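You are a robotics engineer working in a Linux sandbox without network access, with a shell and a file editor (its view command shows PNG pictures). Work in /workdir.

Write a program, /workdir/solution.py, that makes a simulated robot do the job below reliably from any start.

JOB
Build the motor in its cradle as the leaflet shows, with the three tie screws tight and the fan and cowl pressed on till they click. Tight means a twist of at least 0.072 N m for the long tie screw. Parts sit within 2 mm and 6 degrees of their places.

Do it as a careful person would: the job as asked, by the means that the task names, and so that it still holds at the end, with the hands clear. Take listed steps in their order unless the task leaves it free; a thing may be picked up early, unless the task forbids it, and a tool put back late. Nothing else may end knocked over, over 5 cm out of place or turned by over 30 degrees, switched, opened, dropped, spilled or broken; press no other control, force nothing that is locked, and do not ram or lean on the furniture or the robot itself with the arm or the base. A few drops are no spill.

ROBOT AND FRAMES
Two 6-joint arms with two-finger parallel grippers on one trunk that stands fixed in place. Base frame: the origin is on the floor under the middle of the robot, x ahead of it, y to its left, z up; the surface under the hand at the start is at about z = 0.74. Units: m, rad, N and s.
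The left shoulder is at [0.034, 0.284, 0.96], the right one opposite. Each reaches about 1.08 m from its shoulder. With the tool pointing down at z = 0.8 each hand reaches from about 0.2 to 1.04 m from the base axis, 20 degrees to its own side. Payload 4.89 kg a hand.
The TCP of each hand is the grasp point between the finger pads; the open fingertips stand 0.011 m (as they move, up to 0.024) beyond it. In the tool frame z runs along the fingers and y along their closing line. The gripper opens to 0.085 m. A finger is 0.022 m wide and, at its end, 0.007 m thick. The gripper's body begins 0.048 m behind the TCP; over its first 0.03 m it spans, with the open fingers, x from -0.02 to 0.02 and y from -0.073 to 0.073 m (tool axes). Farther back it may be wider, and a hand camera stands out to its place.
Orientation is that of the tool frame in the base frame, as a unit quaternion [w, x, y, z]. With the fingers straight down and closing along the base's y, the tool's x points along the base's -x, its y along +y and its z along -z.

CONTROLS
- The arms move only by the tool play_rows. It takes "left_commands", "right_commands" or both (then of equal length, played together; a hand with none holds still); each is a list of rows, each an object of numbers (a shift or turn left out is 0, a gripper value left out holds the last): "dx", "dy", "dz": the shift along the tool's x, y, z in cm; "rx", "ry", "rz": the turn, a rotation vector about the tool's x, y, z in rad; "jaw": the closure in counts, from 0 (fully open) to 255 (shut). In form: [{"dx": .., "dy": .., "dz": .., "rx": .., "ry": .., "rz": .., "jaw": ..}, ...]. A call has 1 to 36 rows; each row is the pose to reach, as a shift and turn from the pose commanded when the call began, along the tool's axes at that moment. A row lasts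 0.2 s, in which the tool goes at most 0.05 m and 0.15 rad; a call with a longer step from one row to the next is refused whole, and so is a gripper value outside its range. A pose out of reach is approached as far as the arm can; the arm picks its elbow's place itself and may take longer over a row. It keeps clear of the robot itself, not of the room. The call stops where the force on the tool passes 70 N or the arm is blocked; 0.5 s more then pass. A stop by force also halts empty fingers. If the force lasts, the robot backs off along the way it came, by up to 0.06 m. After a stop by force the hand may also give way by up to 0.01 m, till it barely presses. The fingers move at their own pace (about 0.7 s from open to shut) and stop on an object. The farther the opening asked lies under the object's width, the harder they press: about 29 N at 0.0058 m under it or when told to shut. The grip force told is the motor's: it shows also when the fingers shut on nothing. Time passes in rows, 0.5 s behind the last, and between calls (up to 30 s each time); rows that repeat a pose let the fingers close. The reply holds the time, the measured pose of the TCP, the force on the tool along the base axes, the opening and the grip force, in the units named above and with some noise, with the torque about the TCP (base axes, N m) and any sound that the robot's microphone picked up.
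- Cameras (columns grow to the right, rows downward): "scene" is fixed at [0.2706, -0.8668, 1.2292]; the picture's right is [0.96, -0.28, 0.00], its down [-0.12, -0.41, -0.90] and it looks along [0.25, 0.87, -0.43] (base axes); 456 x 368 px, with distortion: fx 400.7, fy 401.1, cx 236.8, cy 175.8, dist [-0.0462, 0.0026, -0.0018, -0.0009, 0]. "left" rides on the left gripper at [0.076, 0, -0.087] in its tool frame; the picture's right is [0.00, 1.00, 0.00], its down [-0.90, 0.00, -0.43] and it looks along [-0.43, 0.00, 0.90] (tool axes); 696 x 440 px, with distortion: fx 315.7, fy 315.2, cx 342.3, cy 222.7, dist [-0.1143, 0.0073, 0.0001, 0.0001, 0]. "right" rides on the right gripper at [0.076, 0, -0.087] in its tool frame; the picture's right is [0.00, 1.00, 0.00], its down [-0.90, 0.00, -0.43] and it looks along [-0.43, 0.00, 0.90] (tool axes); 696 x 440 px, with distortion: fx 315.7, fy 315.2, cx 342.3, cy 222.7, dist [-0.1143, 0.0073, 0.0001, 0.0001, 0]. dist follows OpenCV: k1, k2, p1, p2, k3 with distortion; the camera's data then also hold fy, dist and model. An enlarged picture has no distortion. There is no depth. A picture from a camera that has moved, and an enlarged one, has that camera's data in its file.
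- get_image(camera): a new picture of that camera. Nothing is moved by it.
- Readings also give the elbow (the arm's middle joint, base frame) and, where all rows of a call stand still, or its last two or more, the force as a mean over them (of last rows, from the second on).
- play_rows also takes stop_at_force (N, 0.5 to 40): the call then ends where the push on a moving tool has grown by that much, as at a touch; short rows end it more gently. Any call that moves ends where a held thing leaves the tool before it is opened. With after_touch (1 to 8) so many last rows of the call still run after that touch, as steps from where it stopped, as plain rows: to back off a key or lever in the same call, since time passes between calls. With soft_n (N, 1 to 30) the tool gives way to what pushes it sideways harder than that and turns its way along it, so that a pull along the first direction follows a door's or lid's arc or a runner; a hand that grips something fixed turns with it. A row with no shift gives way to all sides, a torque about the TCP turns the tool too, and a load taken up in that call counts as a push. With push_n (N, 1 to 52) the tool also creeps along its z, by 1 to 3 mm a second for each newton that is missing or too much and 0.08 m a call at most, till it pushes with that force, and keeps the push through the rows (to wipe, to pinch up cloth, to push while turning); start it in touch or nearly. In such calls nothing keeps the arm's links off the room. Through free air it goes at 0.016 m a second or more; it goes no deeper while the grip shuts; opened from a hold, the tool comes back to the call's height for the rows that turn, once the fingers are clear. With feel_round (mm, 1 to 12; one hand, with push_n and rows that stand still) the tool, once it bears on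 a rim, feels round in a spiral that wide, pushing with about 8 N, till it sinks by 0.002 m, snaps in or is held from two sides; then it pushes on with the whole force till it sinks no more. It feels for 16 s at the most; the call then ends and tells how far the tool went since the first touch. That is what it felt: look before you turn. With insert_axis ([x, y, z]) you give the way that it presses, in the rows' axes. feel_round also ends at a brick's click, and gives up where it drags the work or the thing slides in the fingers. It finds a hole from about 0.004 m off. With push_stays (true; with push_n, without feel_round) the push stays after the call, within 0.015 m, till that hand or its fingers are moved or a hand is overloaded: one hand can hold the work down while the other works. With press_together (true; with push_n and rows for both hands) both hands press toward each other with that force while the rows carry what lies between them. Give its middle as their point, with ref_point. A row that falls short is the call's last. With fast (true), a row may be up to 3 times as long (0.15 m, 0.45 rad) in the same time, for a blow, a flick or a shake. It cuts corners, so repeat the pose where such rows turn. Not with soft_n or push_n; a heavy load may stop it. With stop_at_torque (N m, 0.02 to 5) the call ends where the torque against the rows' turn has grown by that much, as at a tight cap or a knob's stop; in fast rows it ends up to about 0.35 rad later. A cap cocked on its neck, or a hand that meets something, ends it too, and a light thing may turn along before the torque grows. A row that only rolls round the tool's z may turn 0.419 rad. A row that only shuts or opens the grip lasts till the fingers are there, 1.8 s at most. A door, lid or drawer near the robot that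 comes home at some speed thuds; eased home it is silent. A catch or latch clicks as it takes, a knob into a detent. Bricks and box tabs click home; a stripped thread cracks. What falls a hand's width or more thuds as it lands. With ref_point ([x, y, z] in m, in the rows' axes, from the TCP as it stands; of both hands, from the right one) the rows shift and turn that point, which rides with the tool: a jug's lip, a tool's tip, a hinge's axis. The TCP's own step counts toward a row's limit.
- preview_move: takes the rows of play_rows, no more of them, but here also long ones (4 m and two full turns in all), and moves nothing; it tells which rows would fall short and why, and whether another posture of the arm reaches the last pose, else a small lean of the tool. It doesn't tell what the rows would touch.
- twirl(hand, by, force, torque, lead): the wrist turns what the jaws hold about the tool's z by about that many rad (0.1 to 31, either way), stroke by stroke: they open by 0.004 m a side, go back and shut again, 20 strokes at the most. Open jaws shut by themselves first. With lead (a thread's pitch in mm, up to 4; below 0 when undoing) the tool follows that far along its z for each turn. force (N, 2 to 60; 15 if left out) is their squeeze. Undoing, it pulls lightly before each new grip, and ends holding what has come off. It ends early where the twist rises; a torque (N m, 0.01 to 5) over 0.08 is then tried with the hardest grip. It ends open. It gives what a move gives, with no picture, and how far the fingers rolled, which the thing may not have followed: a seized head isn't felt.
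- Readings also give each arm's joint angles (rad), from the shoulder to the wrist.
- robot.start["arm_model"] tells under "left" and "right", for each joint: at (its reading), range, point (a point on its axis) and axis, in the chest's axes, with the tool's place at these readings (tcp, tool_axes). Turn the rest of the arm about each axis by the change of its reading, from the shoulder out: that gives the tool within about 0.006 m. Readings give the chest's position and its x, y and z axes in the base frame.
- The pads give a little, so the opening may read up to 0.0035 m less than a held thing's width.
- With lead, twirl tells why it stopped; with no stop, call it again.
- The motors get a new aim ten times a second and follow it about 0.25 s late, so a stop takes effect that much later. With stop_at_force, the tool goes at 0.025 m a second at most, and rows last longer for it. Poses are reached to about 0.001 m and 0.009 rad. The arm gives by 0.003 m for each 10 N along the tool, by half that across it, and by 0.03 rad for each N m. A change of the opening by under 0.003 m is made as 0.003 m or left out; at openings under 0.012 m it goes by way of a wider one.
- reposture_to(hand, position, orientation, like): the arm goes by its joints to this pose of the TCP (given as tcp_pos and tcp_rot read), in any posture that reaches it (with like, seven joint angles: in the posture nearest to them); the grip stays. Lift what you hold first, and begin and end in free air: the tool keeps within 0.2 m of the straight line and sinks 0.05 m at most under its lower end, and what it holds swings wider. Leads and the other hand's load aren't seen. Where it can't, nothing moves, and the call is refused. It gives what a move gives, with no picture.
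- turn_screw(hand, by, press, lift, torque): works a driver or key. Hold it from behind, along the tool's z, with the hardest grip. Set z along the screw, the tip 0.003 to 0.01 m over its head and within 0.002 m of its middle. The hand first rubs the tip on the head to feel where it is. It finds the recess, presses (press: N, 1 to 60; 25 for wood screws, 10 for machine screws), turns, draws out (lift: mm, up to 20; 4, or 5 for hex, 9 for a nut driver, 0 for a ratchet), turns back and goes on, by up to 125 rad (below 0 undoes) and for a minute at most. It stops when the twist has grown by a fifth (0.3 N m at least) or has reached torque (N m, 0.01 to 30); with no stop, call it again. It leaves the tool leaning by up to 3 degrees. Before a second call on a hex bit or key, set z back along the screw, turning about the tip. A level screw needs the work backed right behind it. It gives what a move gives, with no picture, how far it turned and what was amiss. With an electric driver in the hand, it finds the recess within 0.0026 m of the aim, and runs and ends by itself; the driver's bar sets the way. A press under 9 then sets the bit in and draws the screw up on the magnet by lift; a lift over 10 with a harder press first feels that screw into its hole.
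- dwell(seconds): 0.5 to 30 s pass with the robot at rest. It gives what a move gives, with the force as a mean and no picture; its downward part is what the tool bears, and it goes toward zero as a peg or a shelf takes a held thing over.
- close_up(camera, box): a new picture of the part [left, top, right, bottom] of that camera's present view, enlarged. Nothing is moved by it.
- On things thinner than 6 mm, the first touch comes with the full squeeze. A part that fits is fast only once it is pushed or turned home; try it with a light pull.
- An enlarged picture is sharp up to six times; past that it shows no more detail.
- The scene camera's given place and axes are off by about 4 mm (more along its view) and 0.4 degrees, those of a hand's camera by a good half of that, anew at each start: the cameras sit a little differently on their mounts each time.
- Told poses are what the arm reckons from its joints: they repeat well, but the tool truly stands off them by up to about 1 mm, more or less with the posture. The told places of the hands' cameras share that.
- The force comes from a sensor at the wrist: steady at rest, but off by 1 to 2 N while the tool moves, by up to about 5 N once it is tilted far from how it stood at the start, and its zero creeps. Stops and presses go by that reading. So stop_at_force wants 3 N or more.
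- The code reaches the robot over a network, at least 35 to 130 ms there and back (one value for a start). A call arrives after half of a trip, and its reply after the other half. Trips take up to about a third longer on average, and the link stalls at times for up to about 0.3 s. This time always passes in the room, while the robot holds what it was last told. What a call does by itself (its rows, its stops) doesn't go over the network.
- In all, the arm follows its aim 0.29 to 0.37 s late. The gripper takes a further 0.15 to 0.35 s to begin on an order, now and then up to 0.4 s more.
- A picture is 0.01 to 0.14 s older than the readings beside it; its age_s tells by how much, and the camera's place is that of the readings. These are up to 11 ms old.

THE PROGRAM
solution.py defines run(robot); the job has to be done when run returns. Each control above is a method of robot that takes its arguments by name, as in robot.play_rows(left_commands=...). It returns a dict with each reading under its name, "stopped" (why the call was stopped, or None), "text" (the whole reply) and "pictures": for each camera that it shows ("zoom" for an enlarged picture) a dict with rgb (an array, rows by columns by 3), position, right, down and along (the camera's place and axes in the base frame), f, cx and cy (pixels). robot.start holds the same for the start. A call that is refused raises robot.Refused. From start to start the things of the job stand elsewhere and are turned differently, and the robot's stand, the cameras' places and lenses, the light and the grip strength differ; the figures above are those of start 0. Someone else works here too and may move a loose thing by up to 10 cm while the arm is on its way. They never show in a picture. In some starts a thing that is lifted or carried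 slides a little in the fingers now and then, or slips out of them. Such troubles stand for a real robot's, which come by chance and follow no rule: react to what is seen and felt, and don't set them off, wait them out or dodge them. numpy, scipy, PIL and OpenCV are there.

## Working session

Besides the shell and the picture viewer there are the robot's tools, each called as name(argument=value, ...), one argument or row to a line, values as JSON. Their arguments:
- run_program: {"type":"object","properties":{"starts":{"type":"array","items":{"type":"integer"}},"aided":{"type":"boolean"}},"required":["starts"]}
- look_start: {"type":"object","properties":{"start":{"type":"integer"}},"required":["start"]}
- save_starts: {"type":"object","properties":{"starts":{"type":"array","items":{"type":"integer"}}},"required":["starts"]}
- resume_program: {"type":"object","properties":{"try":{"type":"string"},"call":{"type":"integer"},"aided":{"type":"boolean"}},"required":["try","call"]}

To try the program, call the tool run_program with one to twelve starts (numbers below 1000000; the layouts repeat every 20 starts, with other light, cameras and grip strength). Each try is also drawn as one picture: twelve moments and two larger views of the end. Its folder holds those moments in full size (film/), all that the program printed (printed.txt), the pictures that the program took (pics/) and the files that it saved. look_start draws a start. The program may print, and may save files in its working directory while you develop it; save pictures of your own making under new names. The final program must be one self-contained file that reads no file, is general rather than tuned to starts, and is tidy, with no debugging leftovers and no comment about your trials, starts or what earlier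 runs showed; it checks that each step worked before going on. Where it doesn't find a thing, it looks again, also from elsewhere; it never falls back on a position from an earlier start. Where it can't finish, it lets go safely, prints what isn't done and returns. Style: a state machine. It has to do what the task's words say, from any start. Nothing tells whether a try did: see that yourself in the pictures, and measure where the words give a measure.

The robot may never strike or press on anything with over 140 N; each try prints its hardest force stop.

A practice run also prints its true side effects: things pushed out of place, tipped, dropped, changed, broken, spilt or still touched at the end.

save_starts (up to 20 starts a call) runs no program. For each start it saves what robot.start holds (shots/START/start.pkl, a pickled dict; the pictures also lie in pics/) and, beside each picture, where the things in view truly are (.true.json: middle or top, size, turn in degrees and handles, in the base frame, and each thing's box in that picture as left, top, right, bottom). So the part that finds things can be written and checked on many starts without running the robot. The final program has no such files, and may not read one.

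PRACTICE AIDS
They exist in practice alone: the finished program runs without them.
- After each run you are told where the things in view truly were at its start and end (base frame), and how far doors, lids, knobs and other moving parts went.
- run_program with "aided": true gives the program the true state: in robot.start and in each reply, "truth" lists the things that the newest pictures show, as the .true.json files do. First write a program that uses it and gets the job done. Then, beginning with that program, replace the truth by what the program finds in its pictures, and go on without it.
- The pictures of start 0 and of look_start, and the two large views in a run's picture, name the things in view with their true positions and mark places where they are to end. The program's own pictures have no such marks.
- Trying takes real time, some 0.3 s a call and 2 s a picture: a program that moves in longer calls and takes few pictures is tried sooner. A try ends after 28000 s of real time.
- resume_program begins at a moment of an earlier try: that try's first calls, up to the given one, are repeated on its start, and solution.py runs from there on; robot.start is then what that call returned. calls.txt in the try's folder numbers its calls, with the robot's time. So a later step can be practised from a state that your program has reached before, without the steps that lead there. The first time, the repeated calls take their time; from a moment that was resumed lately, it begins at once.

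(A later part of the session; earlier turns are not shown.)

View /workdir/v/a.jpg

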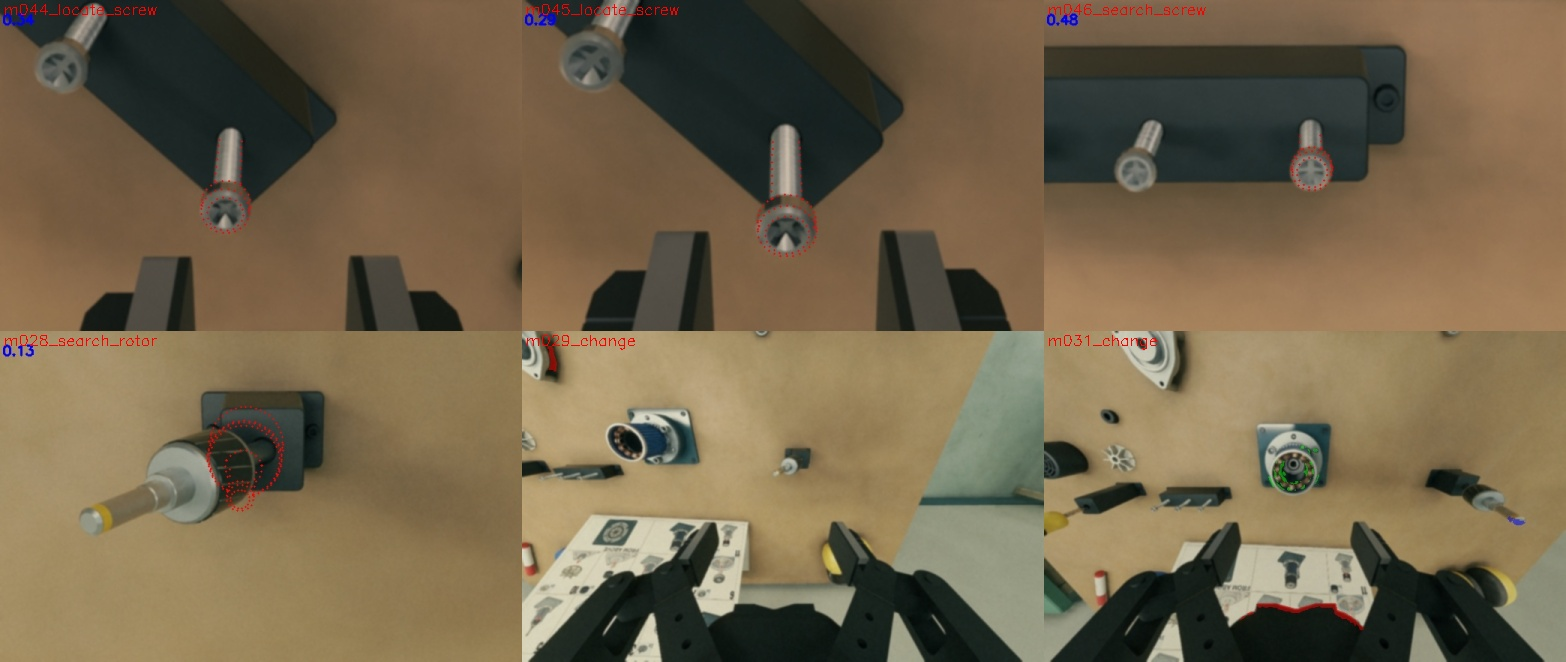

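```bash
cd /workdir; python3 dev/sl.py 037_start32 "choose screwdriver" | sed 's/; the commanded pose is now the measured one//g; s/the fingers rolled[^|]*|//g' | cut -c1-700; echo; python3 dev/sl.py 037_start31 "choose screwdriver" "choose seal" | cut -c1-260
```

```text
[choose screwdriver 262] [sight 263] m046 shield .71 [locate 266] m047 screwdriver .70 d(-4.9 2.0 -0.1) m048 screwdriver .64 [grip 270]
[aim_driver 274] m049 screwdriver .64 m050 screwdriver .67 d(1.3 -1.1 2.0) [tighten 276] #278 (493.9 25.3 291.1) w29.6 STOP T:screwdriver (493 29 222) y96 t87 #280 (492.0 24.7 293.5) w29.6 turned: 11.781 T:screwdriver (496 24 224) y-7 t87 #281 (492.3 24.6 292.3) w29.2 turned: 15.917 T:screwdriver (496 26 223) y19 t87 #282 (493.0 25.1 285.0) w29.2 turned: 11.205 | stopped: the twist has grown T:screwdriver (492 28 216) y107 t87
[aim_driver 283] m051 screwdriver .57 d(-1.5 2.1 0.4) m052 screwdriver .57 d(-1.4 2.1 0.7) [tighten 285] #287 (437.1 56.5 290.6) w29.2 STOP T:screwdriver (436 60 222) y101 t86 #289 (434.6 56.7 289.2) w29.2 turned: 6.51 | stopped: the bit has found no recess T:screwdriver (439 57 225) y-1 t87
[aim_driver 290] m053 screwdriver .54 d(-1.8 -1.2 1.1) m054 screwdriver .55 d(-1.3 -0.8 3.1) [tighten 292] #294 (438.2 -7.8 286.0) w29.2 STOP T:screwdriver (437 -4 222) y107 t87 #296 (434.9 -8.4 284.8) w29.2 turned: 8.081 | stopped: the bit has found no recess T:screwdriver (439 -9 225) y-3 t87
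[aim_driver 297] m055 screwdriver .56 d(0.5 0.1 2.2) m056 screwdriver .56 d(-0.9 0.1 2.6) [tighten 299] #301 (496.0 25.2 276.9) w29.2 STOP T:screwdriver (494 29 217) y111 t87 !! the screwdriver didn't get the screw tight; trying again
[aim_driver 303] m057 screwdriver .49 m058 screwdriver .57 d(-0.1 -0.2 2.9) [tighten 305] #307 (438.7 58.3 280.1) w29.2 STOP T:screwdriver (437 62 220) y110 t87 #309 (435.4 58.0 282.1) w29.2 turned: 8.378 T:screwdriver (439 57 222) y-10 t87 #310 (436.0 57.0 279.7) w28.8 turned: 0.0 | stopped: the bit has found no recess T:screw (436 58 84) y-175 t0
[aim_driver 311] m059 screwdriver .53 d(-2.6 0.6 0.5) m060 screwdriver .58 d(-1.5 0.5 2.6) [tighten 313] #315 (441.7 -8.8 279.0) w28.8 STOP T:screwdriver (440 -5 222) y111 t86 #317 (435.2 -8.6 280.2) w28.8 turned: 11.432 T:screwdriver (439 -9 224) y-8 t87 #318 (434.9 -7.8 270.8) w28.8 turned: 11.589 | stopped: the twist has grown T:screwdriver (438 -5 217) y39 t86
[aim_driver 319] m061 screwdriver .54 d(-2.7 -0.1 1.1) m062 screwdriver .58 d(-1.6 -0.1 2.8) !! the screwdriver sits askew in the fingers; trying again [carry 321] m063 screwdriver .57 d(0.7 -0.2 1.3) m064 screwdriver .62 d(1.4 -0.3 2.7) m065 holder .50 [insert 324] [check 332] m066 screwdriver .46 d(-3.6 0.7 0.7)
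[choose screwdriver 335] [sight 336] m067 shield .71 [locate 338] m068 screwdriver .49 d(-3.4 -1.0 -0.2) m069 screwdriver .39 [grip 342]
[aim_driver 346] m070 screwdriver .63 d(8.6 -0.2 0.7) m071 screwdriver .66 d(8.7 -0.2 2.1) !! the screwdriver sits askew in the fingers; trying again [carry 348] m072 screwdriver .60 d(-0.5 0.5 1.2) m073 screwdriver .60 m074 holder .50 [insert 351] #356 (518.5 -297.8 174.9) w29.6 STOP T:screwdriver (518 -295 105) y108 t87 [check 358] m075 screwdriver .57 d(0.8 1.6 0.3)
[choose screwdriver 361] [sight 362] m076 shield .72 [locate 364] m077 screwdriver .70 d(-1.9 -0.9 -0.0) m078 screwdriver .62 [grip 368]
[aim_driver 372] m079 screwdriver .65 d(1.4 -0.3 0.8) m080 screwdriver .65 d(1.4 -0.3 0.8) [tighten 374] #376 (492.4 25.1 287.2) w29.6 STOP T:screwdriver (493 29 217) y85 t87 #378 (491.8 24.5 285.9) w29.6 turned: 0.0 | stopped: the twist has grown T:screwdriver (491 28 216) y104 t87
[aim_driver 379] m081 screwdriver .55 d(-1.2 0.3 0.3) m082 screwdriver .56 [tighten 381] #383 (436.7 58.8 287.0) w29.6 STOP T:screwdriver (437 62 217) y96 t87 #385 (436.3 59.0 290.5) w29.6 turned: 3.473 T:screwdriver (440 58 221) y-4 t87 #386 (435.7 58.0 286.2) w29.6 turned: 0.07 | stopped: the twist has grown T:screwdriver (434 54 216) y-112 t87
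[aim_driver 387] m083 screwdriver .64 m084 screwdriver .64 [tighten 389] #391 (436.3 -7.6 287.2) w29.6 STOP T:screwdriver (436 -4 217) y97 t87 #393 (436.2 -8.1 286.0) w29.6 turned: 0.052 | stopped: the twist has grown T:screwdriver (436 -4 216) y97 t86
[aim_driver 394] m085 screwdriver .66 m086 screwdriver .66 [tighten 396] #398 (495.3 25.3 286.8) w29.6 STOP T:screwdriver (495 29 217) y106 t87 #400 (493.1 25.8 285.6) w29.2 turned: 0.0 | stopped: the twist has grown T:screwdriver (492 29 216) y111 t87
[aim_driver 401] m087 screwdriver .58 m088 screwdriver .58 [tighten 403] #406 (439.2 58.4 287.0) w29.2 STOP T:screwdriver (438 62 217) y116 t87 #408 (435.4 57.9 286.0) w29.2 turned: 0.297 | stopped: the twist has grown T:screwdriver (434 61 216) y120 t87
[aim_driver 409] [carry 409] m089 screwdriver .65 m090 screwdriver .65 m091 holder .50 [insert 412] #416 (517.6 -299.1 174.8) w29.2 STOP T:screwdriver (518 -295 105) y97 t86 [check 418] m092 screwdriver .56 d(0.8 -1.7 0.5)
[choose seal 421] [sight 422] m093 rotor .65 [locate 425] m094 seal .78 d(-0.9 -1.8 -0.1) m095 seal .70 [grip 429] #432 (414.9 -246.1 27.3) w19.2 the held thing left the tool;  T:seal (414 -246 5) y-65 t0 [carry 433] #434 (433.7 -121.9 50.2) w15.6 the held thing left the tool;  T:seal (419 -216 4) y-65 t0 !! the seal has slipped out of the fingers; trying again [search 434]
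[choose seal 439] [sight 440] m096 rotor .68 [locate 442] m097 seal .90 m098 seal .74 [grip 446] [carry 450] m099 seal .36 d(0.9 0.3 1.9) m100 seal .36 d(0.4 0.5 2.5) [insert 452] [press 456] #460 (455.7 25.8 157.4) w12.4 STOP [check 461] m101 seal .67
[choose fan 464] [sight 465] m102 rotor .73 [locate 468] m103 fan .79 d(-0.7 -3.9 -0.1) m104 fan .67 [grip 472] [carry 476] m105 fan .49 m106 fan .52 d(2.2 0.5 -2.1) [insert 478] #480 (455.9 26.2 159.2) w42.8 STOP T:fan (455 26 142) y-90 t0 [press 482] #486 (456.7 27.1 171.3) w10.0 heard: snap | STOP T:fan (456 26 140) y-90 t1 [check 487] m107 fan .69
[choose cowl 490] [sight 491] m108 shield .77 [locate 494] m109 cowl .57 d(-1.3 0.1 -0.4) m110 cowl .53 [grip 498] [carry 502] m111 cowl .53 d(-0.1 -0.1 -1.3) m112 cowl .53 d(-0.1 -0.1 -1.3) [insert 504] #507 (456.6 25.9 148.5) w57.6 STOP [press 509] #513 (456.4 26.7 177.3) w0.0 heard: snap | STOP [check 514] m113 cowl .48
[choose  517] [finish 517] !! The motor is built. !! calls 518 t 1578.7 todo []


[choose screwdriver 275] [sight 276] m049 shield .75 [locate 279] m050 screwdriver .67 d(-3.9 2.4 -0.2) m051 screwdriver .59 [grip 283]
[aim_driver 287] m052 screwdriver .65 m053 screwdriver .65 [tighten 289] #291 (492.5 25.8 291.0) w29.6 STOP T:screwdriver (493 30 222) y88 t87 #293 (491.4 24.3 294.1) w29.6 turned: 12.846 T:screwdriver (496 24 225) y0 t86 #294 (491.1 24.6 291.9) w29.6 turned: 
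[aim_driver 296] m054 screwdriver .65 d(-2.3 0.4 0.4) m055 screwdriver .62 d(-2.5 0.4 -0.7) [tighten 298] #300 (437.1 57.6 291.0) w29.6 STOP T:screwdriver (437 62 222) y98 t87 #302 (434.7 57.2 293.5) w29.6 turned: 11.432 T:screwdriver (439 56 225) y-6 t87 #303
[aim_driver 305] m056 screwdriver .62 d(-1.6 0.7 0.3) m057 screwdriver .62 d(-1.6 0.7 0.3) [tighten 307] #309 (438.9 -8.0 289.9) w29.6 STOP T:screwdriver (438 -4 221) y110 t87 #311 (433.7 -8.1 293.7) w29.6 turned: 8.238 T:screwdriver (438 -9 225) y-11 t87 #312
[aim_driver 314] m058 screwdriver .66 d(-1.5 0.1 0.4) m059 screwdriver .66 d(-1.5 0.1 0.4) [tighten 316] #319 (498.6 24.4 285.7) w29.6 STOP T:screwdriver (497 29 217) y118 t87 #321 (493.4 25.1 284.8) w29.6 turned: 0.0 | stopped: the twist has grown T:screwdriv
[aim_driver 322] m060 screwdriver .62 d(-0.0 -1.4 0.4) m061 screwdriver .62 d(-0.0 -1.4 0.4) [tighten 324] #326 (441.0 58.7 286.1) w29.6 STOP T:screwdriver (439 63 218) y123 t87 #328 (434.7 59.3 284.7) w29.6 turned: 1.972 | stopped: the twist has grown T:screw
[aim_driver 329] m062 screwdriver .60 m063 screwdriver .61 d(-1.3 -0.3 -1.0) !! the screwdriver sits askew in the fingers; trying again [carry 331] m064 screwdriver .61 m065 screwdriver .62 m066 holder .52 [insert 334] #338 (517.5 -298.8 173.8) w29.6 STOP T:sc
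[choose screwdriver 343] [sight 344] m068 shield .75 [locate 346] m069 screwdriver .67 m070 screwdriver .59 [grip 350]
[aim_driver 354] m071 screwdriver .60 m072 screwdriver .60 [tighten 356] #360 (435.3 -7.9 287.1) w29.6 STOP T:screwdriver (437 -4 217) y90 t87 #362 (436.5 -6.9 285.9) w29.6 turned: 1.431 | stopped: the twist has grown T:screwdriver (438 -4 216) y83 t87
[aim_driver 363] m073 screwdriver .66 m074 screwdriver .66 [tighten 365] #367 (492.8 24.8 286.7) w29.6 STOP T:screwdriver (494 29 217) y90 t87 #369 (492.9 25.5 285.5) w29.6 turned: 0.035 | stopped: the twist has grown T:screwdriver (492 29 216) y131 t87
[aim_driver 370] m075 screwdriver .63 m076 screwdriver .63 [tighten 372] #374 (437.8 58.6 286.6) w29.6 STOP T:screwdriver (438 62 217) y108 t87 #376 (437.7 58.3 285.5) w29.6 turned: 0.035 | stopped: the twist has grown T:screwdriver (437 62 216) y126 t87
[aim_driver 377] [carry 377] m077 screwdriver .64 m078 screwdriver .64 m079 holder .51 [insert 380] #384 (516.3 -298.6 174.6) w29.6 STOP T:screwdriver (517 -295 105) y100 t87 [check 386] m080 screwdriver .60 d(-0.2 1.5 -1.0)
```

```bash
cd /workdir; wc -l src/*; cat dev/build.sh; cat src/a_head.py src/b_shape.py
```

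```text
  104 src/a_head.py
  133 src/b_shape.py
   68 src/b_table.py
  423 src/c_vision.py
  151 src/d_arm.py
  119 src/e_bench.py
  807 src/f_task.py
 1805 total
#!/bin/bash
# usage: build.sh [extra files]  -> solution.py
cd /workdir; cat src/[a-z]_*.py "$@" > solution.py
"""Builds the small motor in its cradle as the leaflet shows.

The hand cameras find every part by fitting its edges.  A state machine takes
the parts in the leaflet's order; each step looks again before it grips, checks
the part in the fingers, sets it by feel and checks the result in a picture.
"""
import re
from itertools import product

import cv2
import numpy as np
from scipy.spatial.transform import Rotation

MM = 1e-3
DEG = np.pi / 180
UP = np.array([0.0, 0.0, 1.0])
DOWN = np.diag([-1.0, 1.0, -1.0])             # tool axes with the fingers straight down
TABLE = 0.74                                  # the table's height as told; calibration refines it
FINEST = 7.5 / MM                             # pixels to the metre that a picture is enlarged to at most
WORK_AREA = np.array([[0.15, -0.6], [0.76, 0.6]])     # where things are looked for
FALL_AREA = np.array([[0.26, -0.52], [0.65, 0.52]])   # where a fallen part can be picked up


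# ------------------------------------------------------------------ geometry

def turn(vector):
    return Rotation.from_rotvec(vector).as_matrix()


def turn_vector(matrix):
    return Rotation.from_matrix(matrix).as_rotvec()


def yawed(angle):
    return turn(UP * angle)


def wrap(angle, period=2 * np.pi):
    return (angle + period / 2) % period - period / 2


def unit(vector):
    return vector / np.maximum(np.linalg.norm(vector, axis=-1, keepdims=True), 1e-12)


def norm(vector):
    return float(np.linalg.norm(vector))


def within(area, points):
    return np.all((points[..., :2] > area[0]) & (points[..., :2] < area[1]), axis=-1)


class Pose:
    """A place p and axes R."""

    def __init__(self, p=(0, 0, 0), R=None):
        self.p = np.array(p, float)
        self.R = np.eye(3) if R is None else np.array(R, float)

    def __mul__(self, other):
        return Pose(self.at(other.p), self.R @ other.R)

    def inverse(self):
        return Pose(-self.R.T @ self.p, self.R.T)

    def at(self, points):
        return np.asarray(points, float) @ self.R.T + self.p

    def local(self, points):
        return (np.asarray(points, float) - self.p) @ self.R

    def moved(self, shift):
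        return Pose(self.p + shift, self.R)

    def raised(self, height):
        return self.moved(UP * height)

    @property
    def yaw(self):
        return float(np.arctan2(self.R[1, 0], self.R[0, 0]))

    @property
    def tilt(self):
        return float(np.arccos(np.clip(self.R[2, 2], -1, 1)))


def swing(start, end):
    """The shortest turn from one direction to another."""
    axis = np.cross(start, end)
    return turn(unit(axis) * np.arctan2(norm(axis), start @ end))


def swung(pose, pivot, axis):
    """The pose, swung about a point of its own till its z runs along an axis."""
    axes = swing(pose.R[:, 2], axis) @ pose.R
    return Pose(pose.at(pivot) - axes @ pivot, axes)


def arch(heights):
    """The lowest curve over the heights that bends only downward."""
    places = np.arange(len(heights))
    return np.max([np.interp(places, [a, b], heights[[a, b]], 0, 0) for a in places for b in places[a:]], axis=0)


# -------------------------------------------------------------------- shapes

class Shape:
    """The edges and solids of a thing, given in mm about its axis, z up from its foot.

    Its first top rings show from above.  It looks the same after a turn by period degrees (0: by any turn).
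    It waits on the table, or in a stand: a shape whose own foot is sunk below the thing's.
    With lobes, its rings swell by these shares twice and four times a turn.
    A fit of it can be trusted from the score sure on.  A reversible one is the same upside down.
    """

    def __init__(self, name, radius=0, height=0, top=0, period=0, stand=None, sunk=0, lobes=(0, 0), sure=0.4,
                 reversible=False):
        self.sure, self.reversible = sure, reversible
        self.name, self.radius, self.height, self.lobes = name, radius * MM, height * MM, lobes
        self.top, self.period, self.stand, self.sunk = top, period * DEG, stand, sunk * MM
        self.middle, self.slender = UP * self.height / 2, height > 3 * radius
        self.rings, self.lines, self.walls, self.tubes, self.boxes = [], [], [], [], []

    @staticmethod
    def spots(at):
        """The axis itself, or the places (distance, first angle, count) evenly round it."""
        if at is None:
            return [(0.0, 0.0)]
        distance, first, count = at
        angles = first * DEG + np.arange(count) * 2 * np.pi / count
        return list(zip(distance * np.cos(angles), distance * np.sin(angles)))

    def ring(self, *radius_heights, at=None, arc=(0, 360)):
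        for radius, z in radius_heights:
            for x, y in self.spots(at):
                phase = np.arctan2(y, x)
                self.rings.append((x * MM, y * MM, radius * MM, z * MM, phase + arc[0] * DEG, phase + arc[1] * DEG))
        return self

    def line(self, *corners, count=1):
        """A chain of straight edges, repeated count times round the axis."""
        for k in range(count):
            chain = np.array(corners, float) * MM @ yawed(2 * np.pi * k / count).T
            self.lines += zip(chain[:-1], chain[1:])
        return self

    def tube(self, inner, outer, foot, top, at=None, wall=True):
        """A solid that hides what is behind it; with wall, its contour is an edge."""
        for x, y in self.spots(at):
            self.tubes.append(np.array([x, y, inner, outer, foot, top]) * MM)
            if wall:
                self.wall((outer, foot), (outer, top), at=(np.hypot(x, y), np.arctan2(y, x) / DEG, 1))
        return self

    def wall(self, lower, upper, at=None):
        for x, y in self.spots(at):
            self.walls.append(np.array([x, y, *lower, *upper]) * MM)
        return self

    def box(self, low, high, count=1):
        for k in range(count):
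            self.boxes.append((np.array(low) * MM, np.array(high) * MM, yawed(2 * np.pi * k / count)))
        return self

    def hull(self, pose):
        """Points that span the thing at a pose."""
        return pose.at([[x, y, z] for x, y in self.spots((self.radius, 0, 12))
                        for z in np.linspace(0, self.height, 2 + int(self.height / 0.03))])

    def resting(self, axes):
        """How high its middle is over a level that it rests on with these axes."""
        up = axes[2]
        return -min(up @ ([x, y, z] - self.middle) - outer * norm(up[:2])
                    for x, y, _, outer, *ends in self.tubes for z in ends)

    def turns(self, pose):
        """The pose with every yaw that needs a try of its own."""
        count = max(1, round(self.period / (3 * DEG)))
        return [Pose(pose.p, pose.R @ yawed(self.period * (k - count // 2) / count)) for k in range(count)]

    def rim(self, angles):
        swell = 1 + self.lobes[0] * np.cos(2 * angles) + self.lobes[1] * np.cos(4 * angles)
        return np.column_stack([swell * np.cos(angles), swell * np.sin(angles), 0 * angles])

    def edges(self, eye, spacing):
        """Points along all edges as seen from eye, their directions and their edges' numbers."""
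        points, tangents = [], []
        for x, y, radius, z, first, last in self.rings:
            count = int((last - first) * max(radius / spacing, 2.6))
            angles = first + (np.arange(count) + 0.5) / count * (last - first)
            rim = self.rim(angles)
            points.append(radius * rim + [x, y, z])
            tangents.append(unit(self.rim(angles + 1e-3) - rim))
        lines = list(self.lines)
        for x, y, r0, z0, r1, z1 in self.walls:
            away = np.hypot(eye[0] - x, eye[1] - y)
            graze = (r0 + (eye[2] - z0) * (r1 - r0) / (z1 - z0)) / max(away, 1e-6)
            for side in (-1, 1) if abs(graze) < 0.8 else ():
                angle = np.arctan2(eye[1] - y, eye[0] - x) + side * np.arccos(graze)
                cos, sin = np.cos(angle), np.sin(angle)
                lines.append((np.array([x + r0 * cos, y + r0 * sin, z0]), np.array([x + r1 * cos, y + r1 * sin, z1])))
        for start, end in lines:
            seen = norm(np.cross(end - start, unit(start - eye)))
            count = max(1, int(seen / spacing))
            points.append(start + np.outer((np.arange(count) + 0.5) / count, end - start))
            tangents.append(np.tile(unit(end - start), (count, 1)))
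        tags = np.repeat(np.arange(len(points)), [len(p) for p in points])
        return np.vstack(points), np.vstack(tangents), tags

    def hides(self, points, eye, skin=0.35 * MM):
        """Which points have one of the solids between themselves and the eye."""
        ray = unit(eye - points) + 1e-9
        flat = np.sum(ray[:, :2] ** 2, 1)
        hidden = np.zeros(len(points), bool)

        def crossings(offset, radius):
            middle = -np.sum(offset * ray[:, :2], 1) / flat
            half = np.sqrt(np.maximum(middle ** 2 - (np.sum(offset ** 2, 1) - radius ** 2) / flat, 0))
            return middle - half, middle + half

        for x, y, inner, outer, foot, top in self.tubes:
            low, high = (foot + skin - points[:, 2]) / ray[:, 2], (top - skin - points[:, 2]) / ray[:, 2]
            enter, leave = crossings(points[:, :2] - [x, y], outer - skin)
            enter = np.maximum(np.maximum(enter, np.minimum(low, high)), 0)
            leave = np.minimum(leave, np.maximum(low, high))
            depth = np.maximum(leave - enter, 0)
            if inner:
                first, last = crossings(points[:, :2] - [x, y], inner + skin)
                depth -= np.maximum(np.minimum(leave, last) - np.maximum(enter, first), 0)
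            hidden |= depth > skin
        for low, high, axes in self.boxes:
            start, way = points @ axes, ray @ axes + 1e-9
            a, b = (low + skin - start) / way, (high - skin - start) / way
            hidden |= np.maximum(a, b).min(1) - np.maximum(np.minimum(a, b).max(1), 0) > skin
        return hidden
```

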